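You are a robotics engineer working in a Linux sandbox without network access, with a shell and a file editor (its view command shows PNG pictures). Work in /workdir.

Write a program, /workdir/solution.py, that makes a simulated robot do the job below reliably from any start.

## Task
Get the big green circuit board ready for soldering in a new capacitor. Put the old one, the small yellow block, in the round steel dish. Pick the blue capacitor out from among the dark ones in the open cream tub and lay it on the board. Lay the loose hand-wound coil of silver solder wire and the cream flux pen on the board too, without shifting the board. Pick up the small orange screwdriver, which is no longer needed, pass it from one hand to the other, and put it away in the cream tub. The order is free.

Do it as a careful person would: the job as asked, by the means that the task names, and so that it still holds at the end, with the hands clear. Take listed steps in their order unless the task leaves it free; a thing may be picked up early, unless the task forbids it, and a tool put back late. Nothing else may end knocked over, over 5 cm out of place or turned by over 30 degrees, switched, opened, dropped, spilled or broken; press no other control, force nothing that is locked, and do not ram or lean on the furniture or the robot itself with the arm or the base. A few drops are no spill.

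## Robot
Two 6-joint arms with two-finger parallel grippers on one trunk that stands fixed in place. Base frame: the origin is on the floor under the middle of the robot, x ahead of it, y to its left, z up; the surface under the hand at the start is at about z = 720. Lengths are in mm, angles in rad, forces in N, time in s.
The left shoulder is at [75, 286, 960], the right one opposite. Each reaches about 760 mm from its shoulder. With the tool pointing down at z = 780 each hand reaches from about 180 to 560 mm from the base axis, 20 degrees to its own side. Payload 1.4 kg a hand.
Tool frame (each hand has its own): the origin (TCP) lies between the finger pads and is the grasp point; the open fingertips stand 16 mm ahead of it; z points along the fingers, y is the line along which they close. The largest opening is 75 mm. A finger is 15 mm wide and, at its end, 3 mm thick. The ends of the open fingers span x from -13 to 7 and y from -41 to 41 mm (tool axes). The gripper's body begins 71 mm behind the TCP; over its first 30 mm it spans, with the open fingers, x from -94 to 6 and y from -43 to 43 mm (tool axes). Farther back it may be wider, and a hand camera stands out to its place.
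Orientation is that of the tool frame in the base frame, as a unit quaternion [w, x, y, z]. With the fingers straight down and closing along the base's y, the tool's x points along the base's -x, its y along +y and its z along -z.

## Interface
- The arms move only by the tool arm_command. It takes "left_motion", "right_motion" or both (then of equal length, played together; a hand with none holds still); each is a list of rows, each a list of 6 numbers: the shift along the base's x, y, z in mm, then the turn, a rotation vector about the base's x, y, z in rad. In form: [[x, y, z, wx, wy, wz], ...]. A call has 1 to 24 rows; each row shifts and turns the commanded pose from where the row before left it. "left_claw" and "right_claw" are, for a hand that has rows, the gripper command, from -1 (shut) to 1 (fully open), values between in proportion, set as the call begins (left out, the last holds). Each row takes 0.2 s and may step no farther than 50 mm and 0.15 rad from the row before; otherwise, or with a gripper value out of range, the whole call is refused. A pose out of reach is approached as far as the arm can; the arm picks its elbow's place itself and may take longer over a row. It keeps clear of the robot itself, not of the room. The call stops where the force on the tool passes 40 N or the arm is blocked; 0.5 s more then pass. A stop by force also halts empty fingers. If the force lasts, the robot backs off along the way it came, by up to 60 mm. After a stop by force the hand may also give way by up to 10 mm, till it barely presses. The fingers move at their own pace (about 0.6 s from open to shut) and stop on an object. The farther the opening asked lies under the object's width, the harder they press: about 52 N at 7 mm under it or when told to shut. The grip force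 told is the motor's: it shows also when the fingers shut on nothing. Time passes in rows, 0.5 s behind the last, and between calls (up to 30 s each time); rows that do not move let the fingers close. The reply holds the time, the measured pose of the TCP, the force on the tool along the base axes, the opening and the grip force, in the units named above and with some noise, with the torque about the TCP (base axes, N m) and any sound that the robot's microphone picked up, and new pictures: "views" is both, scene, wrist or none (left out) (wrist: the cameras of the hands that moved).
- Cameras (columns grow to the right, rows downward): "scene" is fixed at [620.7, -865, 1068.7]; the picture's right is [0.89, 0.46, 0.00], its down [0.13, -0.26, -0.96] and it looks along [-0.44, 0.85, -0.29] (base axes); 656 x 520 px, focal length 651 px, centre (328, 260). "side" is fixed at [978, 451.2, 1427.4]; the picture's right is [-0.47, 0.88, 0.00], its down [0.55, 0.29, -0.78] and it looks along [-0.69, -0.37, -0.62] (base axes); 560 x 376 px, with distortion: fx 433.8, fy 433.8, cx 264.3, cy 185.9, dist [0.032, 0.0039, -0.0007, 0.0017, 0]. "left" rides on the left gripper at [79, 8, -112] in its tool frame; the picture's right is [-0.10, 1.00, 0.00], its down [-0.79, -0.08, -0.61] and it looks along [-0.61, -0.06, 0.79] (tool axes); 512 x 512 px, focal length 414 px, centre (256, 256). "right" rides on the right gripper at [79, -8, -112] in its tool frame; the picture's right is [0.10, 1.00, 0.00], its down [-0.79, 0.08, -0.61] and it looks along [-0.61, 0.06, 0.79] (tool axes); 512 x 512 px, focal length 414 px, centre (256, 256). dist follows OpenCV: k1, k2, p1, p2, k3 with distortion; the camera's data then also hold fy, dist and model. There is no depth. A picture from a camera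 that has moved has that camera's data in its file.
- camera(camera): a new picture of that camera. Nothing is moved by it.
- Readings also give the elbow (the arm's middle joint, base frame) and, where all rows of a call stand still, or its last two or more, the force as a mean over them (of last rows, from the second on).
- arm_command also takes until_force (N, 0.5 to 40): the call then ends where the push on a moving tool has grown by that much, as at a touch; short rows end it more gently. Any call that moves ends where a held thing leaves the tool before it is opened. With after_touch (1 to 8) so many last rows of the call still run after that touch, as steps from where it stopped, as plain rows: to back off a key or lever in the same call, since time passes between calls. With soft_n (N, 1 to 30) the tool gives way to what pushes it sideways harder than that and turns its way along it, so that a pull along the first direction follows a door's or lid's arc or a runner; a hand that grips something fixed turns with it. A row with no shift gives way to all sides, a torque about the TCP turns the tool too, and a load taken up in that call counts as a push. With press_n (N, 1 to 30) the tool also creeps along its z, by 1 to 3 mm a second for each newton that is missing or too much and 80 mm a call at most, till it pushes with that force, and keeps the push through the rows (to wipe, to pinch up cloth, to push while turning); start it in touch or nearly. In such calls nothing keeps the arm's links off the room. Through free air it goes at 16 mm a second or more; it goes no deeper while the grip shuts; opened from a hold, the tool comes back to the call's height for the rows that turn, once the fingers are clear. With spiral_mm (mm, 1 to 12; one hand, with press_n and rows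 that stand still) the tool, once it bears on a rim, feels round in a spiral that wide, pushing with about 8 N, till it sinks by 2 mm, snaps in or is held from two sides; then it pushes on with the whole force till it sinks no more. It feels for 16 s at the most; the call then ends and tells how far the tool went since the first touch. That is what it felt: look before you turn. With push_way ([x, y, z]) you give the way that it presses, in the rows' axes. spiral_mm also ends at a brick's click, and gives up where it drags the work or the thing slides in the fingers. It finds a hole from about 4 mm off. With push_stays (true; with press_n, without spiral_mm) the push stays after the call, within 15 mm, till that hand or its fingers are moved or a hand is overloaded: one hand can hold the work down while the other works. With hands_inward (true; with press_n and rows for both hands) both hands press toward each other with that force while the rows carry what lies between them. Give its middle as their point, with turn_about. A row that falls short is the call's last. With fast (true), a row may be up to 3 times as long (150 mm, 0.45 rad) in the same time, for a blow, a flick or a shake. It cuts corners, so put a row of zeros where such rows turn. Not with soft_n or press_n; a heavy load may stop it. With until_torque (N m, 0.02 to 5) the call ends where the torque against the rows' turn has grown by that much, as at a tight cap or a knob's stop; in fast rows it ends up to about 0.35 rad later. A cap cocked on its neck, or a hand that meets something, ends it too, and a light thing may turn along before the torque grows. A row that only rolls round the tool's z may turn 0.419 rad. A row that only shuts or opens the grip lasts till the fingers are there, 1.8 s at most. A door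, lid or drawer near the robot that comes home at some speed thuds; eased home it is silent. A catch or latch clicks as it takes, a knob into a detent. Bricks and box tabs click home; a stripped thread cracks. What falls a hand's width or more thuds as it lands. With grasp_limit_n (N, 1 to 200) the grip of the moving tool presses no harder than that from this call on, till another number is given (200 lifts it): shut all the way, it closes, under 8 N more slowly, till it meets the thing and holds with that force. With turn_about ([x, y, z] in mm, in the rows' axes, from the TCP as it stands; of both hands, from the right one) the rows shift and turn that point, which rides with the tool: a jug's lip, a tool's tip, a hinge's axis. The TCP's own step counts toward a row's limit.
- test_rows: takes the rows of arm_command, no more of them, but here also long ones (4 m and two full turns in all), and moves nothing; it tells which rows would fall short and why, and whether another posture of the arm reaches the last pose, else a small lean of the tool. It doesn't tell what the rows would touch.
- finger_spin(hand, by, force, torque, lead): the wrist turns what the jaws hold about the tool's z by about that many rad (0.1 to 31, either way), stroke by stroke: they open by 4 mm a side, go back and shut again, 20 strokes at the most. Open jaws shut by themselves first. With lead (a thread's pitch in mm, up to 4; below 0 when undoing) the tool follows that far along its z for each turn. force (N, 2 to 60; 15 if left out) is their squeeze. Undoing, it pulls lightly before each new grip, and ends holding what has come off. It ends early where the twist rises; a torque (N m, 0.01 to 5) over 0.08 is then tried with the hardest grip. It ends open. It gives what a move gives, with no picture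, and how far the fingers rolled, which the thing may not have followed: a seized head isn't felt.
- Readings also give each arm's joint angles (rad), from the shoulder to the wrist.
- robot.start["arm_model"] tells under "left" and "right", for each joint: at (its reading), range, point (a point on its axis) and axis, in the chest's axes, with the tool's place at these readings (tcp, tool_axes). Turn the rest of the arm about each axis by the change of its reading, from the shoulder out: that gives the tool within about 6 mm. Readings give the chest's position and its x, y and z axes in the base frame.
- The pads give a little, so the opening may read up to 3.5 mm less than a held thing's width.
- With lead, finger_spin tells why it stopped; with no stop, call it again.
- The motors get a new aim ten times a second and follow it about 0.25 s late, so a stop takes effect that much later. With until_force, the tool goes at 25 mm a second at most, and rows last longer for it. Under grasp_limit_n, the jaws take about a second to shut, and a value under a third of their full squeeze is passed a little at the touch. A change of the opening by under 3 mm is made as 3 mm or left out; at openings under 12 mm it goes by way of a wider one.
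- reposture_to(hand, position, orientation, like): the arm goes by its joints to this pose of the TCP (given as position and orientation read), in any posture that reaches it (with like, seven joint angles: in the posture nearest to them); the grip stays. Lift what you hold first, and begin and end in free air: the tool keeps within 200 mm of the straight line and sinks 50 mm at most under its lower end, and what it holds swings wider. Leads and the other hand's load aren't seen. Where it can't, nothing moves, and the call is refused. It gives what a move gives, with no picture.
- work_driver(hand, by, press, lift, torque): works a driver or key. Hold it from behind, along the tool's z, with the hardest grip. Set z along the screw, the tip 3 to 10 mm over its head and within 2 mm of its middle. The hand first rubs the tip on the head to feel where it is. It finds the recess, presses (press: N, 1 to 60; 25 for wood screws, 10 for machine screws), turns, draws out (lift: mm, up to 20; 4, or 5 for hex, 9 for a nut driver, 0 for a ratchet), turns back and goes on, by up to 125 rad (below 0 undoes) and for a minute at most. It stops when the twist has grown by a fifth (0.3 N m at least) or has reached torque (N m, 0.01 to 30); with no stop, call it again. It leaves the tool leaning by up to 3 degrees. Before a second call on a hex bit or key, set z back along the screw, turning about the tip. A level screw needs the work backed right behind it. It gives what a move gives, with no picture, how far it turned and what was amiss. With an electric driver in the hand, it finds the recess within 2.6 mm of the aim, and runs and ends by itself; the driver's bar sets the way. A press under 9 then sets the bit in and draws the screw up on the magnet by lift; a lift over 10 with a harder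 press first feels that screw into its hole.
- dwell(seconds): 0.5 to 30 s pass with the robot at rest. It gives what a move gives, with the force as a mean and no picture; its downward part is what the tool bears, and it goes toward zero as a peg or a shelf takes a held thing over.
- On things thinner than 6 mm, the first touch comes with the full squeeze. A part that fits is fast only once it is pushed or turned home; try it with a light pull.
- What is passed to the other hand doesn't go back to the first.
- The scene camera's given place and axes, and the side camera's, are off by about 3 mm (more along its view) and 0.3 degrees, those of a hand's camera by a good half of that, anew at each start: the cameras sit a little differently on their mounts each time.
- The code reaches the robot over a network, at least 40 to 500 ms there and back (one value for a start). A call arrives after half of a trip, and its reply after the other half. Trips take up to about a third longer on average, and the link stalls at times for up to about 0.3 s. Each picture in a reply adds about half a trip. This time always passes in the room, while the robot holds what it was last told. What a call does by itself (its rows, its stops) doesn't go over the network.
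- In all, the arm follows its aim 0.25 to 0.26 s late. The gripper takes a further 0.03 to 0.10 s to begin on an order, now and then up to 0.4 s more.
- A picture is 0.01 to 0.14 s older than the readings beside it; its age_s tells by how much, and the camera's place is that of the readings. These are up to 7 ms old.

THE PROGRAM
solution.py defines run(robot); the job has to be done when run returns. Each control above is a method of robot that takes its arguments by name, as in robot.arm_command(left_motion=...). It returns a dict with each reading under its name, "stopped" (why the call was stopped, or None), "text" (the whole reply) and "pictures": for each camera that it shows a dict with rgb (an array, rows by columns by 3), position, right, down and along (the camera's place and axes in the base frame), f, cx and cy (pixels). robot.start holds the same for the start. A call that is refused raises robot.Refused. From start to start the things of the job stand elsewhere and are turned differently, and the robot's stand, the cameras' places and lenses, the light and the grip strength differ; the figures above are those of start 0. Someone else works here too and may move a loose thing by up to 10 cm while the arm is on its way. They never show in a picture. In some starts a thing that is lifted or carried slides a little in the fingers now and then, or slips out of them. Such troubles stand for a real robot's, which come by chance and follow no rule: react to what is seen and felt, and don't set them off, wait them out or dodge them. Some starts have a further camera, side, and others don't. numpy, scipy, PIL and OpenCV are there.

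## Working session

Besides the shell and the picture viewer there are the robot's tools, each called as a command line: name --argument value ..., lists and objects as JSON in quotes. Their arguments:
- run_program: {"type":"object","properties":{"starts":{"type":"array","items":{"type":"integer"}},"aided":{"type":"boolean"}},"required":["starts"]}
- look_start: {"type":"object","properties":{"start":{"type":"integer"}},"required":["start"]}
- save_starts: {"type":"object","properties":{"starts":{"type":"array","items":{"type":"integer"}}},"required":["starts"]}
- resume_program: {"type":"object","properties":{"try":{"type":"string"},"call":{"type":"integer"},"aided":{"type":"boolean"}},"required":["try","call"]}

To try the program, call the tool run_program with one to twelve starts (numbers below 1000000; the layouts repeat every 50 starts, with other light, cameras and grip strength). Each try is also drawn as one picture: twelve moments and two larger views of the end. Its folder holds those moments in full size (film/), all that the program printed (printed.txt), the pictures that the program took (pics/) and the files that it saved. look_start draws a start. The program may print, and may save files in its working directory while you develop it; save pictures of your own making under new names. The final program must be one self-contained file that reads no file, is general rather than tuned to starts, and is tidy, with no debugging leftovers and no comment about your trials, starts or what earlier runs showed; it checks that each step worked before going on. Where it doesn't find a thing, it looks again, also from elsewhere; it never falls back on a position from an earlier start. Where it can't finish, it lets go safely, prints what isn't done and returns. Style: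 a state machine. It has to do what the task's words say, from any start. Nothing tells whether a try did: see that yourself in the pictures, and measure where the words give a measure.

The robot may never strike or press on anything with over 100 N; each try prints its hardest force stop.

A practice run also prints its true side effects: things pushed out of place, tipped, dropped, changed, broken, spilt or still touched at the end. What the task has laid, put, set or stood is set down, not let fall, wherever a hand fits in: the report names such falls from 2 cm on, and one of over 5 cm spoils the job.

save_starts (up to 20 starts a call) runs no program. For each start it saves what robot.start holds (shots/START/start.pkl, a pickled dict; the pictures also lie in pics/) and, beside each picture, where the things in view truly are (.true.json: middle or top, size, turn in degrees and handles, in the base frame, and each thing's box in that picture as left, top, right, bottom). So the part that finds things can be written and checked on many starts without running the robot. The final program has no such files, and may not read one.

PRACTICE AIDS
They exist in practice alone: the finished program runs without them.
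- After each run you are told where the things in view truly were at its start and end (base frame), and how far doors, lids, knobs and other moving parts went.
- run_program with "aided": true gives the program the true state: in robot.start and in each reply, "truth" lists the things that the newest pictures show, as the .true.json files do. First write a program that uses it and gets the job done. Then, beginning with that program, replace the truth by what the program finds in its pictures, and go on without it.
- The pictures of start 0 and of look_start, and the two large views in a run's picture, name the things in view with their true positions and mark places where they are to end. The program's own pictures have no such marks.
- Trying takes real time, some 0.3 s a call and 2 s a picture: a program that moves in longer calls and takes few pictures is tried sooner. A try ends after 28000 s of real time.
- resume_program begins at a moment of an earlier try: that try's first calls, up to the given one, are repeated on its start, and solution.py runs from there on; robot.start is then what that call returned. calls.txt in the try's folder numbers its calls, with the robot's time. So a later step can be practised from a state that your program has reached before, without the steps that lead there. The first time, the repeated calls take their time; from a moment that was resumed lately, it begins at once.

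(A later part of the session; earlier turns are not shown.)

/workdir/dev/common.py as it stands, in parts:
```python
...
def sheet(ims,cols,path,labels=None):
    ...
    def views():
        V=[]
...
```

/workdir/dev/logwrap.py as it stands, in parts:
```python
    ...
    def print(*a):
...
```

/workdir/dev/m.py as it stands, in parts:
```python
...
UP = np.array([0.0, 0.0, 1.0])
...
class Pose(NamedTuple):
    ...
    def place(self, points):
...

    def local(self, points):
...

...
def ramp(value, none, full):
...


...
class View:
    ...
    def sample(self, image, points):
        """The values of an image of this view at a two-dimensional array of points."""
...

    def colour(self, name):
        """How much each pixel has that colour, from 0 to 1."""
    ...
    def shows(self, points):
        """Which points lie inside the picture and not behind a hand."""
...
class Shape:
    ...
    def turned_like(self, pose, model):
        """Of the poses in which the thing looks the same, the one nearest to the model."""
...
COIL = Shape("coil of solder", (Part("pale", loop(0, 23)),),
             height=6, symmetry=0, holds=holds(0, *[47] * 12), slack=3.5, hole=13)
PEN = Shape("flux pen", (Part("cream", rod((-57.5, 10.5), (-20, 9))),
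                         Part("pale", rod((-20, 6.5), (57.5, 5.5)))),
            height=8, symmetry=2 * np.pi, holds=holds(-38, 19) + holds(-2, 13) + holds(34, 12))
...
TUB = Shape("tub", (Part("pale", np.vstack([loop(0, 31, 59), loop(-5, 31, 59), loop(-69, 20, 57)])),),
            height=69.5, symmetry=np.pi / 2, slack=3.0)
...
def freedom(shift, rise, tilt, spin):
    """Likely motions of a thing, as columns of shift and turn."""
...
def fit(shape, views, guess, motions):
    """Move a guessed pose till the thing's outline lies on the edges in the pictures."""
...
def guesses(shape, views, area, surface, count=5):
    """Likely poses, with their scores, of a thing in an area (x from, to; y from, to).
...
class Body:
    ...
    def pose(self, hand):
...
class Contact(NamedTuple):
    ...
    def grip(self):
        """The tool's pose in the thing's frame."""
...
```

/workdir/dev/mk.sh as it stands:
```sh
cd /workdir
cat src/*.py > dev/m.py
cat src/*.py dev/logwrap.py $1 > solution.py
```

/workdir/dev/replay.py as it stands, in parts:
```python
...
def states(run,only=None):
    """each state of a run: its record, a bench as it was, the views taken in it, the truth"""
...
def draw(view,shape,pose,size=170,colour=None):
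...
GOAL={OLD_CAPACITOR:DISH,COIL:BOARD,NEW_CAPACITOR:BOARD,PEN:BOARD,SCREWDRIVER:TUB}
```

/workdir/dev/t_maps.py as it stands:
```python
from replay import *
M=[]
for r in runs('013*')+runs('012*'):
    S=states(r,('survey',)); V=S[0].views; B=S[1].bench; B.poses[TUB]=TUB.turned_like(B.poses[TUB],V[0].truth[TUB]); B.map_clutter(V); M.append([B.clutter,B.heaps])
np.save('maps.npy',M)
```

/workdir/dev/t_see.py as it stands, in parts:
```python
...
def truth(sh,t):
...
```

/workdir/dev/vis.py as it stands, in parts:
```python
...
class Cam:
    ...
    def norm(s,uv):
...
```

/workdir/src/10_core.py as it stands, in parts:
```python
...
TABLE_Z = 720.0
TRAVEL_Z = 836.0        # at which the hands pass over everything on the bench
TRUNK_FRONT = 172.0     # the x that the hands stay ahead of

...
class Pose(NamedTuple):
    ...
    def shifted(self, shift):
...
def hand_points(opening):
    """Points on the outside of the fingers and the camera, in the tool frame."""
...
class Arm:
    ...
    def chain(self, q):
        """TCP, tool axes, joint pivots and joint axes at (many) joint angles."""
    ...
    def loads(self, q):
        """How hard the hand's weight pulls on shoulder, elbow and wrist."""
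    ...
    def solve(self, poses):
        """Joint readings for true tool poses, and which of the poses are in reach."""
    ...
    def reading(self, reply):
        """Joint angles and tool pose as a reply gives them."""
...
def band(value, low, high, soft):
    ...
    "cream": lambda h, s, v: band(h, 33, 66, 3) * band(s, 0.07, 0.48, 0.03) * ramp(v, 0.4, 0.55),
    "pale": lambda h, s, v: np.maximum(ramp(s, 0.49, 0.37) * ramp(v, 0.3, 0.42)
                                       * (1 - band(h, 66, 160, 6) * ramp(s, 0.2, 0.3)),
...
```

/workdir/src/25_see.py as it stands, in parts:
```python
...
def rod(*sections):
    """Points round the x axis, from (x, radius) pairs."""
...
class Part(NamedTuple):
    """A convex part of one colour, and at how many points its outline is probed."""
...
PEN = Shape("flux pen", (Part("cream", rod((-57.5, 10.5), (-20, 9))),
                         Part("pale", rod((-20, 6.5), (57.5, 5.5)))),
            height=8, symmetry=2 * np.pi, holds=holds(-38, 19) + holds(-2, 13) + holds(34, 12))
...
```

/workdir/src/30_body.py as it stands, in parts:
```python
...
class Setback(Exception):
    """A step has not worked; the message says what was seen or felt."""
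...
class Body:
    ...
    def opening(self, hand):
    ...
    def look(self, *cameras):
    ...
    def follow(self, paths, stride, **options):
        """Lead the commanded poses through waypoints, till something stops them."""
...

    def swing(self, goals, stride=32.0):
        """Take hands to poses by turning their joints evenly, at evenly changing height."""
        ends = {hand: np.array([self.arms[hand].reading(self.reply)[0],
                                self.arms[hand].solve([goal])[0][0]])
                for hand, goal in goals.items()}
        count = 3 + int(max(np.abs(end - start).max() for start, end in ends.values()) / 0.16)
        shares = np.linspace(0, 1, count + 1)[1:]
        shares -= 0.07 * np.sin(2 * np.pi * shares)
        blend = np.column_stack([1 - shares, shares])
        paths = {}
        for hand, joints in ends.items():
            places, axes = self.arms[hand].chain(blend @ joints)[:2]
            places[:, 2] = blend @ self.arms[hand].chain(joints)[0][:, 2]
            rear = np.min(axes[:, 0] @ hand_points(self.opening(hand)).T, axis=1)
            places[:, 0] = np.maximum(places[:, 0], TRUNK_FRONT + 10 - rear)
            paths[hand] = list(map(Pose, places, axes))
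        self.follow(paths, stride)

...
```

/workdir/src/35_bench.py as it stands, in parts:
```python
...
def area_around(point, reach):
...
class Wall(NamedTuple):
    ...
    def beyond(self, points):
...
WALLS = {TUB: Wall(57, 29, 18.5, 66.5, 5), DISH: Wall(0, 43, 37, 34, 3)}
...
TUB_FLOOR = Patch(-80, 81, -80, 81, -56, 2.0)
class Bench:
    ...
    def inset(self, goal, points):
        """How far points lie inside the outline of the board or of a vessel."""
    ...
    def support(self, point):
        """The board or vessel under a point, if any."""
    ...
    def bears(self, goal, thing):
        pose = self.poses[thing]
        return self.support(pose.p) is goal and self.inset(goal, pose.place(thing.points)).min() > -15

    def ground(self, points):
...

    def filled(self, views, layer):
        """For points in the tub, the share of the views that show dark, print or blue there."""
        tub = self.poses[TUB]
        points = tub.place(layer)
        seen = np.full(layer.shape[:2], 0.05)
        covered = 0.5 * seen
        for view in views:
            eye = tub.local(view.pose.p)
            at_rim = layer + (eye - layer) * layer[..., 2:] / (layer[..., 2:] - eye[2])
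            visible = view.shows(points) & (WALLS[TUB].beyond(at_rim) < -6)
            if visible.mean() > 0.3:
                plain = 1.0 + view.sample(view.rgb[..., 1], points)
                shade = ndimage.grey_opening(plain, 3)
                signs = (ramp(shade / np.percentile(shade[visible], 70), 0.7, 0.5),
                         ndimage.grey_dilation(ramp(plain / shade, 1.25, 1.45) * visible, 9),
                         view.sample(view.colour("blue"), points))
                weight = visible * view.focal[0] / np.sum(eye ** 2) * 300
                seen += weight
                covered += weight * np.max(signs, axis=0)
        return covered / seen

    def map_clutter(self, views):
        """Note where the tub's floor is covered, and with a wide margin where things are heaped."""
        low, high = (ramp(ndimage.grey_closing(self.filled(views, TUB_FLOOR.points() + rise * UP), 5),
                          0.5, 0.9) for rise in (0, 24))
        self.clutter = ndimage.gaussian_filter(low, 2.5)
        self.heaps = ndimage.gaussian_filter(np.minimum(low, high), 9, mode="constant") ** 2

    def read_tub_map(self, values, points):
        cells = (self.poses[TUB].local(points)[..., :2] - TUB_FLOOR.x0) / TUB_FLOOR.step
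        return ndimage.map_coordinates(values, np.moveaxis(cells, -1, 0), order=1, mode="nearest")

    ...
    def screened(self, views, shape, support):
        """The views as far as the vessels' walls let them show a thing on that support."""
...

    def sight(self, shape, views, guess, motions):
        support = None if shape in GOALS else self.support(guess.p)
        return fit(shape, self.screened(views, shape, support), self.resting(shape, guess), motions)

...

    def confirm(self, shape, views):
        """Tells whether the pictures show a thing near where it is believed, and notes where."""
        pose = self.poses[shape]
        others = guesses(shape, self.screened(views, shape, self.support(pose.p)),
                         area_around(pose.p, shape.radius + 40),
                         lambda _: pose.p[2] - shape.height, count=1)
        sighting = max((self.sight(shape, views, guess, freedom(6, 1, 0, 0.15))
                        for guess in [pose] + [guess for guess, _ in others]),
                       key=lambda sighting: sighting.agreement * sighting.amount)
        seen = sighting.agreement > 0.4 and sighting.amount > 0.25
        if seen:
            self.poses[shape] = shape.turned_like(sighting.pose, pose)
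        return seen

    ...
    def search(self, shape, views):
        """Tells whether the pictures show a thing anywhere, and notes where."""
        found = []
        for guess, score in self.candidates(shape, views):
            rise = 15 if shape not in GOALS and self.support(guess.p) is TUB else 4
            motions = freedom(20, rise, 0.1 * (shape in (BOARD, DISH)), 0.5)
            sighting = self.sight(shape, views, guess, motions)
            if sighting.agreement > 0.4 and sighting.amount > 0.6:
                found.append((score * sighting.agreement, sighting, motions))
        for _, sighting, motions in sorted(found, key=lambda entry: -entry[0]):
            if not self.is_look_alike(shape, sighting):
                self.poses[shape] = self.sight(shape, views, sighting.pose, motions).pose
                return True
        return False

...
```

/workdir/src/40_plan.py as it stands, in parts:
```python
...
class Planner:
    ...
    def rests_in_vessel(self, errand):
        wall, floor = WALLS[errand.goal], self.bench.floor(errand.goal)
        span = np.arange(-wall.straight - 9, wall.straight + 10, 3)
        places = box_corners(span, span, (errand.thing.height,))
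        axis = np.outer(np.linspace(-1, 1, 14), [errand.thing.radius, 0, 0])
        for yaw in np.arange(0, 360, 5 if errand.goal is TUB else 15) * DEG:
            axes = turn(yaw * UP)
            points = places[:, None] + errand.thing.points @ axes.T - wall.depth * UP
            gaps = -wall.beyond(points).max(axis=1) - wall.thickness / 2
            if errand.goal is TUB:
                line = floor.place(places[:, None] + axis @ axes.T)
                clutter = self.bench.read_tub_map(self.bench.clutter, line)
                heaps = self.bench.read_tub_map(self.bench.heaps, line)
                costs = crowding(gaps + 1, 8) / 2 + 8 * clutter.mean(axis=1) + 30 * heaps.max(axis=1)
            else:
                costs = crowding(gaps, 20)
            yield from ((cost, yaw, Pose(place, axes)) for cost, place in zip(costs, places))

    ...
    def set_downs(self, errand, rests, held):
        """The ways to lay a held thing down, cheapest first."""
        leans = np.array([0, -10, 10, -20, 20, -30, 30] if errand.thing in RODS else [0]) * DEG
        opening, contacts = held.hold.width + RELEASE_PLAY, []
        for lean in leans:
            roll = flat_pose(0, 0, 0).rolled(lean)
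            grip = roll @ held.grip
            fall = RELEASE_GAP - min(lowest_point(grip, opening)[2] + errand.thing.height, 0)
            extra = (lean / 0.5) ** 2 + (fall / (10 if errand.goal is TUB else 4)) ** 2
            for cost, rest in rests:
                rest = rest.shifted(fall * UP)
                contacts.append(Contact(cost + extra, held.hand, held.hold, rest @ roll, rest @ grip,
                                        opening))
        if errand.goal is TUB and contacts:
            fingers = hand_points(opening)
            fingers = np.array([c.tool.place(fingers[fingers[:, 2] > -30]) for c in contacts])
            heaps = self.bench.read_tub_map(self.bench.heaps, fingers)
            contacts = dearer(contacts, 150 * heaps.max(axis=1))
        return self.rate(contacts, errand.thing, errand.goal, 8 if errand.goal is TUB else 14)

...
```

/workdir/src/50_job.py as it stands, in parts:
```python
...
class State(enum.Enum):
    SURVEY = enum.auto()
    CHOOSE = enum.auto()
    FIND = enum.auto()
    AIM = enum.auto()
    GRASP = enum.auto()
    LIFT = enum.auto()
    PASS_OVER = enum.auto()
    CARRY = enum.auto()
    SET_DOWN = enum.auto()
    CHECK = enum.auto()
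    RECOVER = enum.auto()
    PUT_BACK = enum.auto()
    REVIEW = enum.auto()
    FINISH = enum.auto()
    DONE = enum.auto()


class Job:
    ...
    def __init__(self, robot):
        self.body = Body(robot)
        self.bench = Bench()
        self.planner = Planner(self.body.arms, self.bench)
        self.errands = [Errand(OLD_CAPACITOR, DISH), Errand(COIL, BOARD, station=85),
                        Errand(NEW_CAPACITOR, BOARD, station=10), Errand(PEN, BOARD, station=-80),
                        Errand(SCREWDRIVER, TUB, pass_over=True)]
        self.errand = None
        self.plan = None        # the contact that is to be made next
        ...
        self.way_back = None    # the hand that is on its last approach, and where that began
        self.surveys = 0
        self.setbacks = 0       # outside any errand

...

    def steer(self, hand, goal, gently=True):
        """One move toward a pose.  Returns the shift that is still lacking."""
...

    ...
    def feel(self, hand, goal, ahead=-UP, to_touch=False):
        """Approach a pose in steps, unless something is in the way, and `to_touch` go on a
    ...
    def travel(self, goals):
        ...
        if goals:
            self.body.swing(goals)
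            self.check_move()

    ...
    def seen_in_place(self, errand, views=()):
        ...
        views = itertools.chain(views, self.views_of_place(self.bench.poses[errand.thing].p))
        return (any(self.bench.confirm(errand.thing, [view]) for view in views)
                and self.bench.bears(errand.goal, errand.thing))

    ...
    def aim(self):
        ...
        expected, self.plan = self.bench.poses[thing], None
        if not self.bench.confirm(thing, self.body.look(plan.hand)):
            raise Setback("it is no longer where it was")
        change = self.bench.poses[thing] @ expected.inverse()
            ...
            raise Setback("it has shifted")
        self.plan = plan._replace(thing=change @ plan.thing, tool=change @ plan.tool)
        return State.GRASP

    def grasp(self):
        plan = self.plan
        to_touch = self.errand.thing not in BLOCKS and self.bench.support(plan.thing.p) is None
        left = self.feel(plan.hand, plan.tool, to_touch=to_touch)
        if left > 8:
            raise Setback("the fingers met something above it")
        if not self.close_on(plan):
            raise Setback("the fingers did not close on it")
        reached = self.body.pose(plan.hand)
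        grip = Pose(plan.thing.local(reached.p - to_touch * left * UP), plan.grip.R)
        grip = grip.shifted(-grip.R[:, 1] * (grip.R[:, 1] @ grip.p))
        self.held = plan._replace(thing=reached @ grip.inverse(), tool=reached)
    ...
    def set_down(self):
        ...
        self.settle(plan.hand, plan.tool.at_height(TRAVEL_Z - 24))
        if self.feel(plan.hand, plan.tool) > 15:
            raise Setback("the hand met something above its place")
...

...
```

```bash
cd /workdir && python - <<'E'
p='src/35_bench.py'; s=open(p).read()
a=s.index("    def filled"); b=s.index("    def map_clutter")
s=s[:a]+'''    def filled(self, views, layer):
        """For points in the tub's frame, the share of views that show dark or print there."""
        tub = self.poses[TUB]
        points = tub.place(layer)
        seen = np.full(layer.shape[:2], 0.05)
        covered = 0.5 * seen
        for view in views:
            eye = tub.local(view.pose.p)
            at_rim = layer + (eye - layer) * layer[..., 2:] / (layer[..., 2:] - eye[2])
            visible = view.shows(points) & (WALLS[TUB].beyond(at_rim) < -6)
            if visible.mean() > 0.3:
                plain = 1.0 + view.sample(view.rgb[..., 1], points)
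                shade = ndimage.grey_opening(plain, 3)
                dark = ramp(shade / np.percentile(shade[visible], 70), 0.7, 0.5)
                printed = ndimage.grey_dilation(ramp(plain / shade, 1.25, 1.45) * visible, 9)
                blue = ndimage.grey_dilation(view.sample(view.colour("blue"), points), 9)
                weight = visible * (300 / np.linalg.norm(eye)) ** 2
                seen += weight
                covered += weight * np.maximum(dark, printed) * (1 - blue)
        return covered / seen

'''+s[b:]
open(p,'w').write(s)
E
cd dev; sh mk.sh; python t_maps.py; (python t_plan.py 0 18 scr > /tmp/p1.txt 2>&1 & python t_plan.py 18 36 scr > /tmp/p2.txt 2>&1; wait); cat /tmp/p1.txt /tmp/p2.txt
```

```text
0 r10.9[18 10 0]@-14 -50>3.5[-11 -44 15][-123 10 0] H36 R16 W6 14s
1 r9.7[ 6 10 0]@-14 -50>2.4[-49 -39 15][-108 10 0] H44 R68 W7 13s
2 r10.8[40 30 0]@-14 -50>3.2[-43 -34 18][ 15 20 -10] H34 R24 W6 12s
3 r9.7[45 20 0]@-14 -50>2.6[-38 -41 15][-61 10 0] H30 R16 W6 12s
4 r13.8[-131 10 -8]@-14 -50>1.6[-35 -38 16][-21 20 0] H30 R16 W8 13s
5 r10.4[-129 10 0]@-14 -50>2.9[-38 -41 16][36 20 0] H33 R16 W5 14s
6 r8.6[63 20 0]@-14 -50>1.8[-38 -38 16][58 20 0] H30 R22 W9 14s
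7 r10.0[-62 10 0]@-14 -50>2.6[-49 -39 15][-87 10 0] H44 R68 W7 16s
8 r11.3[ 5 10 0]@-50 -14>4.4[ 13 -38 18][-131 20 -10] H34 R45 W16 14s
9 r10.9[-53 20 0]@-50 -14>3.7[-16 -37 15][51 10 0] H33 R54 W10 15s
10 r13.7[-5 20 0]@-50 -14>7.1[ 6 -34 18][-112 20 10] H42 R30 W6 15s
11 r14.5[-69 30 0]@-50 -14>4.9[-13 -34 15][65 10 0] H33 R50 W8 17s
12 r9.6[42 20 0]@-14 -50>2.9[-11 -41 16][-23 20 0] H34 R14 W6 17s
13 r9.5[58 20 0]@-14 -50>2.8[-35 -41 16][-51 20 0] H32 R19 W5 17s
14 r10.9[-16 30 0]@-50 -14>4.1[ 13 -33 16][-106 20 0] H40 R33 W8 15s
15 r9.3[-101 20 0]@-14 -50>2.1[-35 -38 16][-142 20 0] H30 R16 W8 18s
16 r9.0[-44 20 0]@-14 -50>1.8[-41 -41 15][30 10 0] H31 R23 W6 16s
17 r9.9[-97 20 0]@-14 -50>2.9[-35 -41 16][-45 20 0] H32 R19 W5 18s
18 r9.4[-41 10 0]@-14 -50>2.0[-41 -41 15][40 10 0] H31 R23 W6 15s
19 r10.3[82 20 0]@-50 -14>2.9[-14 -44 15][-24 10 0] H45 R68 W7 14s
20 r10.4[-39 20 0]@-50 -14>3.3[-14 -44 15][40 10 0] H43 R68 W8 11s
21 r11.8[84 10 8]@-14 -50>2.0[-35 -38 16][-143 20 0] H30 R16 W8 15s
22 r12.4[-30 20 0]@-50 -14>5.3[-16 -30 17][ 67 10 -10] H31 R43 W6 14s
23 r9.7[-43 20 0]@-14 -50>2.9[-11 -41 16][-23 20 0] H34 R14 W6 13s
24 r14.4[-96 30 0]@-14 -50>3.3[-11 -44 18][-128 20 10] H30 R16 W10 16s
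25 r10.4[-45 20 0]@-14 -50>3.2[-17 -41 15][-136 10 0] H33 R16 W7 12s
26 r8.8[19 20 0]@-14 -50>2.2[-41 -41 16][-140 20 0] H33 R23 W6 13s
27 r13.1[-57 20 0]@-50 -14>5.8[-19 -33 15][58 10 0] H27 R47 W13 15s
28 r8.9[ 1 20 0]@-14 -50>1.8[-41 -41 15][-55 10 0] H31 R23 W6 15s
29 r9.5[ 2 20 0]@-50 -14>2.9[-14 -38 16][-105 20 0] H33 R58 W13 15s
30 r9.8[-70 20 0]@-14 -50>2.5[-49 -36 15][-97 10 0] H41 R65 W8 16s
31 r13.9[-91 30 0]@-14 -50>3.2[-50 -50 18][11 20 10] H44 R77 W7 18s
32 r9.7[-89 20 0]@-14 -50>2.8[-11 -41 16][-42 20 0] H34 R14 W6 17s
33 r10.7[7 0 0]@-14 -50>2.4[-35 -41 15][-117 10 0] H31 R19 W6 14s
34 r9.0[12 20 0]@-14 -50>2.4[-35 -38 16][38 20 0] H30 R16 W8 15s
35 r11.5[45 20 0]@-50 -14>4.4[-14 -41 15][62 10 0] H38 R61 W7 17s
```

```bash
cd /workdir && python - <<'E'
p='src/35_bench.py'; s=open(p).read()
a=s.index("    def filled"); b=s.index("    def read_tub_map")
s=s[:a]+'''    def filled(self, views, rise):
        """Where in a layer of the tub all views show something dark or printed, from 0 to 1.
        The blue capacitor, which is taken out, counts only as lying on something."""
        tub, layer = self.poses[TUB], TUB_FLOOR.points() + rise * UP
        points = tub.place(layer)
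        seen = np.full(layer.shape[:2], 0.05)
        covered = 0.5 * seen
        for view in views:
            eye = tub.local(view.pose.p)
            at_rim = layer + (eye - layer) * layer[..., 2:] / (layer[..., 2:] - eye[2])
            visible = view.shows(points) & (WALLS[TUB].beyond(at_rim) < -6)
            if visible.mean() > 0.3:
                plain = 1.0 + view.sample(view.rgb[..., 1], points)
                shade = ndimage.grey_opening(plain, 3)
                dark = ramp(shade / np.percentile(shade[visible], 70), 0.7, 0.5)
                printed = ndimage.grey_dilation(ramp(plain / shade, 1.25, 1.45) * visible, 9)
                blue = ndimage.grey_dilation(view.sample(view.colour("blue"), points), 9) > 0.5
                weight = visible * (300 / np.linalg.norm(eye)) ** 2
                seen += weight
                covered += weight * np.where(blue, rise == 0, np.maximum(dark, printed))
        return ramp(ndimage.grey_closing(covered / seen, 5), 0.5, 0.9)

    def map_clutter(self, views):
        """Note where the tub's floor is covered, and with a wide margin where things are heaped."""
        low, high = self.filled(views, 0), self.filled(views, 24)
        self.clutter = ndimage.gaussian_filter(low, 2.5)
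        self.heaps = ndimage.gaussian_filter(np.minimum(low, high), 9, mode="constant") ** 2

'''+s[b:]
open(p,'w').write(s)
E
sed -i 's/150 \* heaps.max/100 * heaps.max/; s/8 \* clutter.mean/12 * clutter.mean/' src/40_plan.py
cd dev; sh mk.sh; python t_maps.py; (python t_plan.py 0 18 scr > /tmp/p1.txt 2>&1 & python t_plan.py 18 36 scr > /tmp/p2.txt 2>&1; wait); cat /tmp/p1.txt /tmp/p2.txt
```

```text
0 r12.8[18 10 0]@-14 -50>5.5[ 10 -47 15][-108 10 0] H43 R15 W7 14s
1 r18.2[ 6 10 0]@-14 -50>10.9[-38 -38 15][-63 10 0] H29 R22 W9 15s
2 r16.0[40 30 0]@-14 -50>8.5[ 9 -42 16][50 20 0] H43 R19 W6 17s
3 r15.3[45 20 0]@-14 -50>8.6[-17 -41 18][-51 20 -10] H33 R16 W7 17s
4 r17.3[ 49 -10 0]@-14 -50>6.8[ 54 -50 17][-151 10 -10] H46 R27 W5 16s
5 r14.8[51 20 0]@-14 -50>7.6[ 9 -45 15][-119 10 0] H41 R20 W7 17s
6 r12.8[-117 20 0]@-14 -50>5.0[ 6 -45 15][-92 10 0] H42 R18 W7 17s
7 r19.1[-62 0 0]@-50 -14>10.4[ 53 -14 17][ 8 10 -10] H17 R33 W7 17s
8 r16.9[ 5 10 0]@-50 -14>10.0[ 17 -55 18][-101 20 -10] H51 R84 W3 14s
9 r20.5[-53 20 0]@-50 -14>13.8[36 13 18][-44 20 10] H5 R20 W5 15s
10 r19.6[-5 20 0]@-50 -14>12.5[ 53 -11 17][-162 10 10] H32 R13 W6 14s
11 r19.5[-69 30 0]@-50 -14>9.9[56 14 17][ 0 10 10] H6 R24 W4 16s
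12 r12.8[42 20 0]@-14 -50>6.2[ 9 -42 16][-13 20 0] H43 R19 W6 16s
13 r13.8[58 20 0]@-14 -50>7.1[ -8 -41 16][-36 20 0] H35 R17 W6 17s
14 r16.8[-16 30 0]@-50 -14>9.5[56 14 17][14 10 10] H6 R24 W4 14s
15 r15.1[-101 20 0]@-14 -50>7.9[-23 -38 16][-137 20 0] H30 R17 W8 17s
16 r13.0[-44 20 0]@-14 -50>5.8[ 9 -45 15][60 10 0] H41 R20 W7 13s
17 r14.5[-97 20 0]@-14 -50>7.5[ 12 -45 18][-20 20 10] H38 R23 W9 15s
18 r14.7[-41 10 0]@-14 -50>7.3[ -8 -41 15][60 10 0] H36 R17 W9 16s
19 r13.8[82 10 0]@-14 -50>6.5[ -8 -38 16][36 20 0] H33 R15 W9 18s
20 r15.4[-39 20 0]@-14 -50>8.3[ 50 -53 17][-130 10 10] H55 R85 W7 17s
21 r15.5[84 10 8]@-14 -50>5.6[ 3 -45 18][-118 20 10] H35 R15 W9 18s
22 r20.0[-30 20 0]@-50 -14>13.4[19 1 20][-43 20 20] H13 R19 W7 15s
23 r12.4[-43 20 0]@-14 -50>5.6[ -1 -40 16][-18 20 0] H37 R16 W7 15s
24 r17.5[-96 30 0]@-14 -50>6.4[ 10 -47 18][-113 20 10] H39 R15 W8 17s
25 r13.0[-45 20 0]@-14 -50>5.9[ 10 -47 15][-116 10 0] H43 R15 W7 15s
26 r14.1[19 20 0]@-14 -50>7.5[ 9 -42 16][-110 20 0] H43 R19 W6 14s
27 r21.9[-57 20 0]@-50 -14>15.1[36 13 18][-32 20 10] H5 R20 W5 14s
28 r12.0[ 1 20 0]@-14 -50>4.9[ 10 -47 15][-20 10 0] H43 R15 W7 14s
29 r14.7[ 2 20 0]@-14 -50>7.6[ 9 -45 15][-25 10 0] H41 R20 W7 15s
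30 r18.0[-70 20 0]@-50 -14>10.8[56 14 17][-172 10 10] H6 R24 W4 15s
31 r20.8[89 0 0]@-14 -50>7.1[ -1 -43 18][-104 20 -10] H38 R17 W6 17s
32 r12.4[-89 20 0]@-14 -50>5.5[ 9 -42 16][-32 20 0] H43 R19 W6 16s
33 r14.1[7 0 0]@-14 -50>6.3[ 3 -45 20][-92 20 -20] H33 R15 W10 13s
34 r13.6[12 20 0]@-14 -50>6.9[ -8 -38 16][53 20 0] H33 R15 W9 14s
35 r15.2[-135 0 0]@-14 -50>6.3[ -1 -43 18][-43 20 -10] H38 R17 W6 15s
```

```bash
cd /workdir && sed -i 's/100 \* heaps.max/400 * heaps.max/; s/12 \* clutter.mean(axis=1) + 30/20 * clutter.mean(axis=1) + 60/' src/40_plan.py && sed -i 's/gaussian_filter(low, 2.5)/gaussian_filter(low, 2) ** 2/; s/mode="constant") \*\* 2/mode="constant") ** 3/' src/35_bench.py
cd dev; sh mk.sh; python t_maps.py; (python t_plan.py 0 18 scr > /tmp/p1.txt 2>&1 & python t_plan.py 18 36 scr > /tmp/p2.txt 2>&1; wait); cat /tmp/p1.txt /tmp/p2.txt | cut -d'>' -f2 | paste - - 
```

```text
3.3[ 10 -47 15][-108 10 0] H43 R15 W7 13s	11.0[-41 -41 15][-63 10 0] H31 R23 W6 10s
6.2[ 9 -42 16][50 20 0] H43 R19 W6 11s	9.7[ 3 -45 21][-36 20 -30] H25 R15 W4 11s
5.1[ 54 -50 17][-151 10 -10] H46 R27 W5 10s	5.8[ 10 -47 15][-114 10 0] H43 R15 W7 10s
3.0[ 6 -45 15][-92 10 0] H42 R18 W7 10s	8.4[ 54 -14 17][ 13 10 -10] H19 R27 W5 10s
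9.3[ 17 -55 18][-101 20 -10] H51 R84 W3 9s	10.1[34 6 18][-49 20 10] H8 R23 W6 9s
10.2[ 53 -11 17][-162 10 10] H32 R13 W6 9s	8.4[56 14 17][ 0 10 10] H6 R24 W4 10s
4.1[ 7 -47 18][-8 20 10] H39 R12 W8 11s	7.0[ 5 -37 18][-31 20 -10] H45 R19 W5 10s
8.1[56 14 17][14 10 10] H6 R24 W4 9s	8.9[-14 -32 17][-132 10 10] H25 R13 W9 11s
4.0[ 9 -45 15][60 10 0] H41 R20 W7 10s	6.2[ 9 -45 18][-20 20 10] H37 R20 W9 11s
7.5[ -5 -44 15][60 10 0] H40 R21 W6 11s	5.6[ -1 -40 16][41 20 0] H37 R16 W7 12s
7.3[53 11 17][-40 10 10] H8 R22 W7 10s	3.8[ 3 -45 18][-118 20 10] H35 R15 W9 12s
14.1[52 -8 17][-163 10 10] H31 R5 W6 10s	4.6[ -1 -40 16][-18 20 0] H37 R16 W7 10s
4.2[ 7 -47 18][-113 20 10] H39 R12 W8 10s	3.6[ 10 -47 15][-116 10 0] H43 R15 W7 9s
5.3[ 10 -47 18][-105 20 10] H39 R15 W8 9s	14.9[55 11 16][-12 20 0] H15 R33 W-0 9s
3.0[ 10 -47 15][-20 10 0] H43 R15 W7 9s	5.8[ 10 -47 15][-20 10 0] H43 R15 W7 9s
9.0[53 11 17][-172 10 10] H8 R22 W7 10s	5.6[ 53 -50 17][-79 10 -10] H43 R36 W7 11s
3.8[ 7 -47 18][-27 20 10] H39 R12 W8 11s	4.5[ 3 -45 20][-92 20 -20] H33 R15 W10 9s
5.7[ 9 -42 16][63 20 0] H43 R19 W6 10s	5.4[ -1 -43 18][-43 20 -10] H38 R17 W6 11s
```

```bash
cd /workdir && python - <<'E'
def sub(p,*pairs):
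    s=open(p).read()
    for a,b in pairs:
        assert s.count(a)==1,(p,a,s.count(a))
        s=s.replace(a,b)
    open(p,'w').write(s)
sub('src/35_bench.py',
('''        return self.support(pose.p) is goal and self.inset(goal, pose.place(thing.points)).min() > -15
''','''        overhang = -self.inset(goal, pose.place(thing.points)).min()
        return self.support(pose.p) is goal and (goal in WALLS or overhang < 15)
'''),
('''        pose = self.poses[shape]
        others = guesses(''','''        pose = self.poses[shape]
        motions = freedom(6, rise, 0, 0.15)
        others = guesses('''),
('def confirm(self, shape, views):','def confirm(self, shape, views, rise=1.0):'),
('guess, freedom(6, 1, 0, 0.15))','guess, motions)'),
('''                self.poses[shape] = self.sight(shape, views, sighting.pose, motions).pose
''','''                pose = self.sight(shape, views, sighting.pose, motions).pose
                self.poses[shape] = shape.turned_like(pose, self.poses.get(shape, pose))
'''))
s=open('src/30_body.py').read()
a=s.index("    def swing"); b=s.index("    def steer")
s=s[:a]+'''    def swing(self, goals, loads):
        """Take hands to poses by turning their joints evenly.  `loads` gives the points, in the
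        tool frame, of what a hand holds; on the way they keep high up and ahead of the trunk."""
        ends = {hand: np.array([self.arms[hand].reading(self.reply)[0],
                                self.arms[hand].solve([goal])[0][0]])
                for hand, goal in goals.items()}
        count = 3 + int(max(np.abs(end - start).max() for start, end in ends.values()) / 0.16)
        shares = np.linspace(0, 1, count + 1)
        shares -= 0.07 * np.sin(2 * np.pi * shares)
        blend = np.column_stack([1 - shares, shares])
        paths = {}
        for hand, joints in ends.items():
            places, axes = self.arms[hand].chain(blend @ joints)[:2]
            points = np.vstack([hand_points(self.opening(hand)), loads.get(hand, np.zeros(3))])
            rear, _, low = np.min(axes @ points.T, axis=2).T
            lowest = blend @ (places[:, 2] + low)[[0, -1]]
            hump = np.maximum(CLEAR_Z - lowest, 0) * ramp(blend.min(axis=1), 0, 0.1)
            places[:, 2] = lowest + hump - low
            places[:, 0] = np.maximum(places[:, 0], TRUNK_FRONT + 10 - rear)
            paths[hand] = list(map(Pose, places, axes))[1:]
        self.follow(paths, 32.0)

'''+s[b:]
open('src/30_body.py','w').write(s)
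sub('src/10_core.py',('''TRAVEL_Z = 836.0        # at which the hands pass over everything on the bench
''','''CLEAR_Z = 828.0         # well above everything on the bench
TRAVEL_Z = 836.0        # at which the hands begin and end their longer ways
'''))
sub('src/50_job.py',
('''            self.body.swing(goals)
''','''            held = self.held
            self.body.swing(goals, {held.hand: held.grip.local(self.errand.thing.points)} if held else {})
'''),
('self.bench.confirm(errand.thing, [view]) for view','self.bench.confirm(errand.thing, [view], rise=6) for view'),
('''        if not self.bench.confirm(thing, self.body.look(plan.hand)):
''','''        views = self.body.look(plan.hand)
        if not self.bench.confirm(thing, views):
'''),
('''tool=change @ plan.tool)
        return State.GRASP
''','''tool=change @ plan.tool)
        self.sight_line = self.plan.thing.p - views[0].pose.p
        return State.SOUND if thing is COIL else State.GRASP

    def sound(self):
        """Feel how high the coil lies, which tells how far off along the line of sight it is."""
        plan = self.plan
        left = self.feel(plan.hand, plan.tool, to_touch=True)
        if left > 8:
            raise Setback("the fingers met something above it")
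        shift = self.sight_line * [1, 1, 0] * (left - 2) / self.sight_line[2] + left * UP
        self.plan = plan._replace(thing=plan.thing.shifted(shift), tool=plan.tool.shifted(shift))
        return State.GRASP
'''),
('''    GRASP = enum.auto()
''','''    SOUND = enum.auto()
    GRASP = enum.auto()
'''),
('''        self.surveys = 0
''','''        self.sight_line = None  # from the camera to the thing that is aimed at
        self.surveys = 0
'''),
('if self.feel(plan.hand, plan.tool) > 15:','if self.feel(plan.hand, plan.tool) > (24 if self.errand.goal is TUB else 15):'))
E
cd dev; sh mk.sh; cat > t_m.py <<'E'
from replay import *
# presence check: best score per state at the thing's place, and at empty places
import collections
pos=collections.defaultdict(list); neg=collections.defaultdict(list)
def score(B,sh,v):
    pose=B.poses[sh]
    others=guesses(sh,B.screened([v],sh,B.support(pose.p)),area_around(pose.p,sh.radius+40),lambda _:pose.p[2]-sh.height,count=1)
    s=max((B.sight(sh,[v],g,freedom(6,6,0,.15)) for g in [pose]+[g for g,_ in others]),key=lambda s:s.agreement*s.amount)
    return s.agreement,s.amount
for run in sum((runs(p) for p in sys.argv[1:]),[]):
    SS=states(run,('survey','carry','check','review','aim')); R=[S for S in SS if S.name=='review'][0]
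    for sh in GOAL:
        chk=[S for S in SS if S.name=='check' and S.thing is sh]
        if not chk: continue
        near=lambda v:v.arm and v.shows(R.bench.poses[sh].p) and np.linalg.norm(v.pose.p-R.bench.poses[sh].p)<330
        P=[score(chk[0].bench,sh,chk[0].views[0])]+[score(R.bench,sh,v) for v in R.views if near(v)]
        Ng=[score(R.bench,sh,v) for S in SS if S.call<chk[0].call and S.thing is not sh for v in S.views if near(v)]
        pos[sh].append(run[9:]+': '+' '.join('%d/%d'%(100*a,100*b) for a,b in P[:4])); neg[sh]+=Ng
for sh in GOAL:
    print(sh.name,' | '.join(pos[sh])); print('   neg',len(neg[sh]),' '.join('%d/%d'%(100*a,100*b) for a,b in sorted(neg[sh],key=lambda s:-s[1])[:12]))
E
python t_m.py '013*' '012*'
```

```text
yellow capacitor 13: 80/56 68/54 | 18: 78/62 79/62 | 22: 81/56 73/43 | 24: 76/56 86/56 | 26: 82/66 71/41 | 29: 76/62 56/35 | 33: 73/54 62/37 | 58: 73/54 78/56 | 13: 93/66 81/60 | 31: 78/62 83/47 | 50: 80/66 100/60 | 58: 79/60 72/47
   neg 5 0/0 0/0 0/0 0/0 0/0
coil of solder 13: 71/56 75/75 79/70 | 18: 72/72 75/75 77/77 | 22: 77/54 64/64 68/68 | 24: 69/68 76/77 70/70 | 26: 85/85 91/91 92/81 | 29: 69/68 74/75 73/72 | 33: 92/91 89/89 83/83 | 58: 63/66 59/60 | 31: 81/81 87/60 83/83 | 50: 97/97 96/70 91/45
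   neg 7 62/62 57/58 40/41 33/33 44/31 37/31 32/27
blue capacitor 13: 100/100 89/70 91/75 91/77 | 18: 96/87 90/75 100/100 98/72 | 22: 90/72 80/50 88/70 86/68 | 24: 97/89 82/54 95/87 95/50 | 26: 100/100 90/60 90/72 100/100 | 29: 100/95 81/62 85/64 | 33: 100/100 82/62 90/72 95/85 | 58: 92/75 100/58 99/97 100/100 | 13: 100/100 100/83 | 31: 100/100 100/85 | 50: 100/100 100/60 93/62 | 58: 90/72 98/66 100/64
   neg 17 0/0 0/0 0/0 0/0 0/0 0/0 0/0 0/0 0/0 0/0 0/0 0/0
flux pen 13: 62/50 69/61 72/67 | 18: 70/66 62/61 60/58 | 22: 67/51 58/54 68/67 | 24: 82/68 62/58 68/63 | 26: 48/46 54/51 52/26 | 29: 82/53 58/56 | 33: 48/43 29/27 36/34 25/26 | 58: 87/31 56/48 62/62 | 13: 54/42 65/43 59/61 | 31: 60/55 59/38 41/29 | 50: 67/53 44/34 58/60 | 58: 68/56 75/53
   neg 24 39/37 41/35 40/34 33/32 29/31 32/31 33/31 31/31 30/28 37/28 29/27 30/27
screwdriver 13: 95/74 70/68 | 18: 53/42 71/72 | 22: 42/31 50/46 | 24: 37/33 60/60 | 26: 24/24 50/42 56/51 | 29: 32/28 47/46 | 33: 91/81 83/81 | 58: 100/65 84/83 | 13: 97/69 39/13 49/21 81/77 | 31: 60/21 62/31 97/63 | 50: 65/48 100/57 | 58: 91/71 73/31
   neg 10 24/13 50/13 18/12 10/9 75/6 10/4 4/3 4/3 3/3 4/3
```

```bash
cd /workdir/dev && cat > t_n.py <<'E'
from replay import *
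sh=[s for s in N if s.name[:3]==sys.argv[1]][0]; ims=[];lab=[]
for run in sys.argv[2:]:
    R=[S for S in states(run,('review',)) if S.name=='review'][0]
    V=[v for v in R.views if v.shows(R.bench.poses[sh].p)]; v=min(V,key=lambda v:np.linalg.norm(v.pose.p-R.bench.poses[sh].p))
    s=R.bench.sight(sh,[v],R.bench.poses[sh],freedom(6,6,0,.15))
    for c in (None,)+tuple(dict.fromkeys(p.colour for p in sh.parts)):
        ims.append(draw(v,sh,s.pose,135,c)); lab.append('%s %s %.2f %.2f'%(run[9:],c or '',s.agreement,s.amount))
sheet(ims,6,'a.png',lab)
E
python t_n.py flu 013_start33 013_start26 012_start31 012_start50 013_start22 013_start13
```

```text
(no output)
```

View /workdir/dev/a.png

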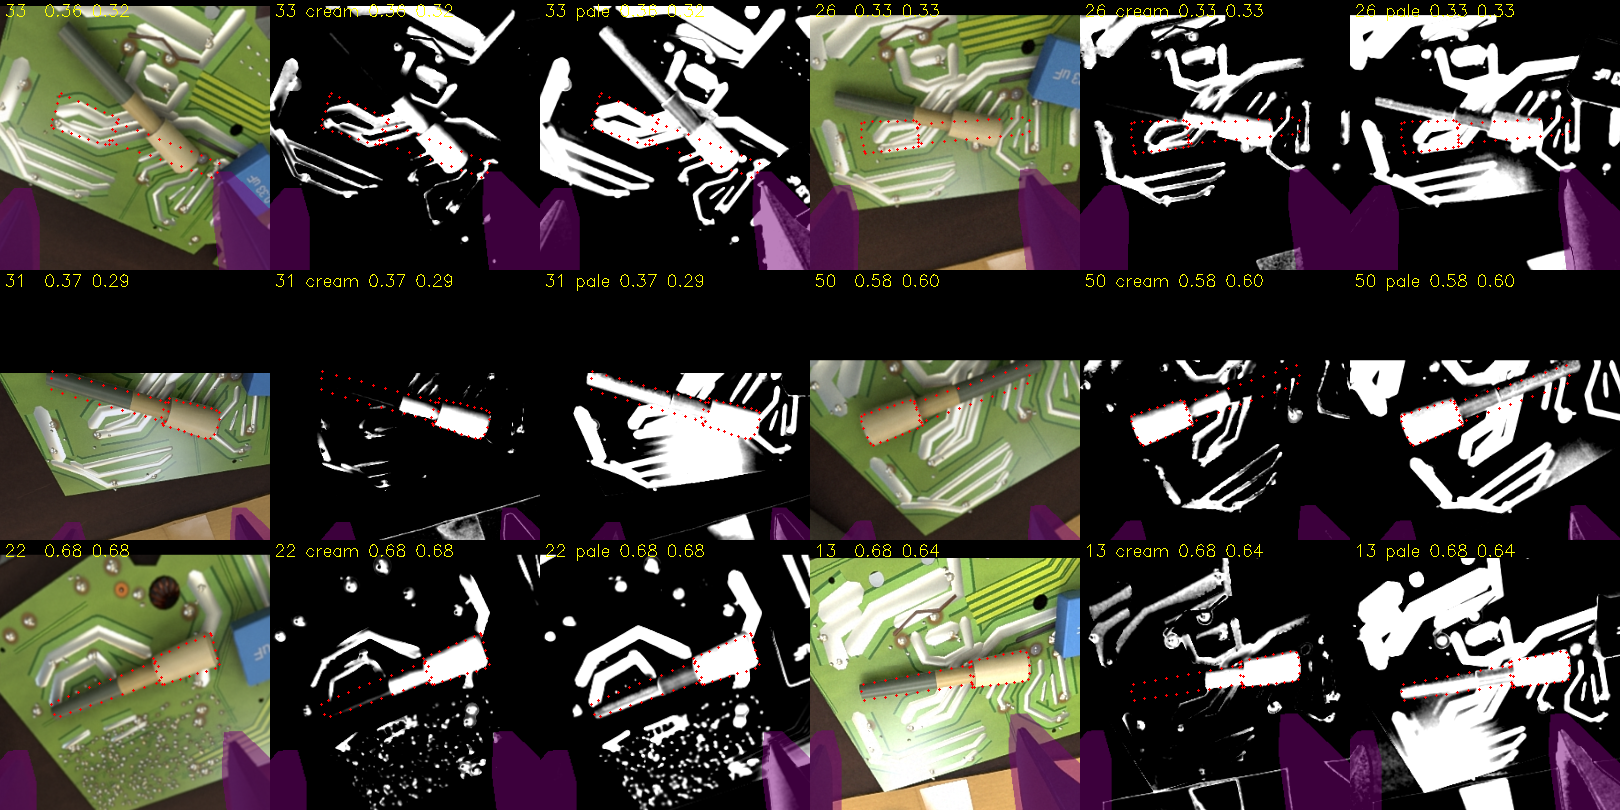

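```bash
cd /workdir/dev && cat > t_o.py <<'E'
from replay import *
rows=[]
for run in runs('013*')+runs('012*')+runs('009*')+runs('010*'):
    try: SS=states(run,('survey','aim','check','review'))
    except Exception as e: continue
    for S in SS:
        for v in S.views:
            if not v.arm or PEN not in v.truth: continue
            T=v.truth[PEN]
            if not v.shows(T.place(PEN.points)).all() or np.linalg.norm(v.pose.p-T.p)>450: continue
            s=fit(PEN,[v],T,freedom(6,1,0,.05))
            if s.agreement<0.55: continue
            P=s.pose.place([[[x,y,4] for x in np.linspace(a,b,6) for y in(-2,0,2)] for a,b in((-52,-25),(-15,-2),(10,52))])
            rgb=v.sample(v.rgb,P).mean(1)/255; hsv=cv2.cvtColor(rgb[None].astype(np.float32),cv2.COLOR_RGB2HSV)[0]
            rows.append(np.r_[T.p[2]>735,hsv.ravel()])
rows=np.array(rows); np.set_printoptions(precision=2)
for b in (0,1):
    r=rows[rows[:,0]==b][:,1:]; print(len(r)); print(np.percentile(r,[0,3,20,50,80,97,100],axis=0))
E
python t_o.py
```

```text
40
[[ 40.63   0.08   0.73  39.31   0.28   0.6   52.38   0.06   0.35]
 [ 41.25   0.1    0.77  40.15   0.29   0.71  61.81   0.07   0.39]
 [ 43.34   0.16   0.83  41.47   0.31   0.76  81.21   0.09   0.47]
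 [ 46.96   0.22   0.92  42.63   0.35   0.84 104.21   0.11   0.54]
 [ 53.43   0.27   0.99  44.51   0.37   0.93 128.57   0.15   0.6 ]
 [ 59.75   0.3    1.    47.01   0.41   0.98 157.79   0.18   0.65]
 [ 59.85   0.31   1.    54.17   0.43   1.   186.89   0.18   0.71]]
11
[[ 41.47   0.22   0.55  40.94   0.22   0.39  59.41   0.11   0.31]
 [ 41.66   0.23   0.6   41.13   0.25   0.41  64.33   0.12   0.32]
 [ 42.34   0.24   0.72  41.67   0.36   0.67  76.19   0.13   0.38]
 [ 43.53   0.28   0.76  42.13   0.39   0.67  82.12   0.18   0.44]
 [ 47.32   0.3    0.83  44.89   0.42   0.71  87.45   0.21   0.49]
 [ 49.43   0.32   0.95  51.22   0.42   0.88 129.9    0.26   0.55]
 [ 49.58   0.33   0.99  53.67   0.42   0.92 147.92   0.27   0.57]]
```

```bash
cd /workdir && cat > dev/sub.py <<'E'
def sub(p,*pairs):
    p='/workdir/src/'+p
    s=open(p).read()
    for a,b in pairs:
        assert s.count(a)==1,(p,a,s.count(a))
        s=s.replace(a,b)
    open(p,'w').write(s)
def between(p,a,b,text):
    p='/workdir/src/'+p
    s=open(p).read(); i=s.index(a); j=s.index(b,i) if b else len(s)
    open(p,'w').write(s[:i]+text+s[j:])
E
cd dev; cat t_s.py t_c.py; python - <<'E'
from sub import *
sub('10_core.py',('''    "pale": lambda''','''    "tan": lambda h, s, v: band(h, 35, 56, 3) * band(s, 0.23, 0.5, 0.03) * ramp(v, 0.25, 0.4),
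    "grey": lambda h, s, v: band(h, 45, 260, 8) * ramp(s, 0.38, 0.28) * band(v, 0.22, 0.68, 0.05),
    "pale": lambda'''))
sub('25_see.py',('''Part("pale", rod((-20, 6.5), (57.5, 5.5)))),''','''Part("tan", rod((-20, 6.5), (3, 6.5)), probes=24),
                         Part("grey", rod((3, 5.5), (57.5, 5.5)))),'''))
E
sh mk.sh; (python t_m.py '013*' '012*' | grep -A1 flux) & python t_s.py '013*'; wait; python t_n.py flu 013_start33 013_start26 012_start31 012_start50 013_start22 013_start13
```

```text
# survey: errors against truth (less the mean offset) and the margin over the best wrong candidate
from replay import *
from t_see import truth
for run in sum((runs(p) for p in sys.argv[1:]),[]):
    b,V,t=surveyed(run,None); V=V[:14+len(b.fixed_cameras)+2]; B=Bench(); B.first_views=V; ok=B.take_stock(); out=[]
    off=np.median([B.poses[sh].p-truth(sh,t).p for sh in B.poses],axis=0)
    for sh in N:
        T=truth(sh,t); best=[0,0]; ag=0
        for g,score in B.candidates(sh,V):
            s=B.sight(sh,V,g,freedom(20,15 if sh not in GOALS and B.support(g.p) is TUB else 4,0.1*(sh in(BOARD,DISH)),.5))
            wrong=int(np.linalg.norm(s.pose.p-off-T.p)>15)
            if s.agreement>.4 and s.amount>.6 and score*s.agreement>best[wrong]:
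                best[wrong]=score*s.agreement
                if not wrong: ag=s.agreement
        out.append('%s %2.0f a%2.0f %2.0f/%-2.0f'%(sh.name[:3],np.linalg.norm(B.poses[sh].p-off-T.p) if sh in B.poses else -1,100*ag,100*best[0],100*best[1]))
    print('%3s'%run[9:],'|'.join(out),flush=True)
from replay import *
for run in runs(sys.argv[1]):
    out={'aim':[],'goal':[],'hand':[],'check':[],'rev':[]}
    for S in states(run,('aim','carry','check','review')):
        B=S.bench; sh=S.thing
        def t(sh,V,P=None,mo=freedom(6,1,0,.15)):
            s=B.sight(sh,V,B.poses[sh],mo) if P is None else fit(sh,V,P,mo)
            return '%s %.2f %.1f d%2.0f'%(sh.name[:3],s.agreement,s.amount,np.linalg.norm(s.pose.p-(P or B.poses[sh]).p))
        if not S.views: continue
        if S.name=='aim': out['aim'].append(t(sh,S.views[:1]))
        if S.name=='check': out['check'].append(t(sh,S.views[:1]))
        if S.name=='carry':
            out['goal'].append(t(GOAL[sh],S.views[:1])); v=S.views[0]
            R=v.tool.R; mo=np.zeros((6,3)); mo[:3,0]=R[:,0]*6; mo[:3,1]=R[:,2]*3; mo[3:,2]=R[:,1]*.1
            out['hand'].append(t(sh,[v],v.tool@S.held.grip.inverse(),mo))
        if S.name=='review': out['rev']=[t(sh,S.views) for sh in GOAL]
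    for k,v in out.items(): print(run[9:],'%5s'%k,' | '.join(v))
 13 yel  1 a98 89/0 |blu  1 a82 65/0 |coi  3 a84 59/14|flu  1 a81 65/0 |scr  1 a96 66/27|ste  1 a90 75/0 |tub  1 a87 43/0 |cir  7 a82 54/0 
flux pen 13: 77/65 79/70 86/85 | 18: 84/81 85/80 79/75 | 22: 72/55 74/70 70/69 | 24: 78/63 63/59 65/60 | 26: 70/60 48/35 64/63 | 29: 69/44 70/68 | 33: 65/61 62/43 74/70 70/70 | 58: 80/40 81/67 84/83 | 13: 73/61 67/42 83/80 | 31: 72/62 61/38 69/50 | 50: 73/60 57/46 60/49 | 58: 74/59 85/56
   neg 24 39/36 34/35 63/34 41/30 30/27 31/26 25/26 24/25 23/25 28/25 31/24 34/23
 18 yel  2 a92 81/0 |blu  2 a81 59/0 |coi  3 a83 43/0 |flu  3 a59 36/0 |scr  2 a83 45/23|ste  2 a86 67/0 |tub  1 a86 51/0 |cir  5 a80 45/0 
 22 yel  1 a87 70/5 |blu  3 a87 70/0 |coi  4 a84 49/14|flu  4 a71 55/0 |scr  2 a87 49/19|ste  1 a89 70/0 |tub  1 a90 52/0 |cir  4 a80 51/0 
 24 yel  2 a92 78/0 |blu  3 a79 60/0 |coi  5 a82 42/14|flu  1 a73 47/10|scr  0 a80 50/26|ste  2 a85 59/0 |tub  2 a77 42/0 |cir  1 a77 50/0 
 26 yel  3 a93 79/0 |blu  2 a91 74/0 |coi  3 a84 52/0 |flu  3 a70 55/0 |scr  1 a88 74/27|ste  2 a80 63/0 |tub  3 a88 45/0 |cir  4 a80 53/0 
 29 yel  2 a87 70/0 |blu  2 a82 63/0 |coi  1 a86 59/16|flu  1 a76 59/0 |scr  1 a84 55/26|ste  1 a88 73/0 |tub  1 a86 54/0 |cir  1 a74 48/0 
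 33 yel  1 a98 83/0 |blu  1 a90 72/0 |coi  2 a88 53/0 |flu  3 a77 60/0 |scr  1 a82 50/0 |ste  2 a86 65/0 |tub  1 a90 50/0 |cir  7 a85 55/7 
 58 yel  1 a90 74/0 |blu  2 a84 65/0 |coi  1 a83 57/28|flu  2 a72 40/0 |scr  2 a84 53/0 |ste  1 a90 72/0 |tub  1 a84 47/0 |cir  3 a81 52/0 
```

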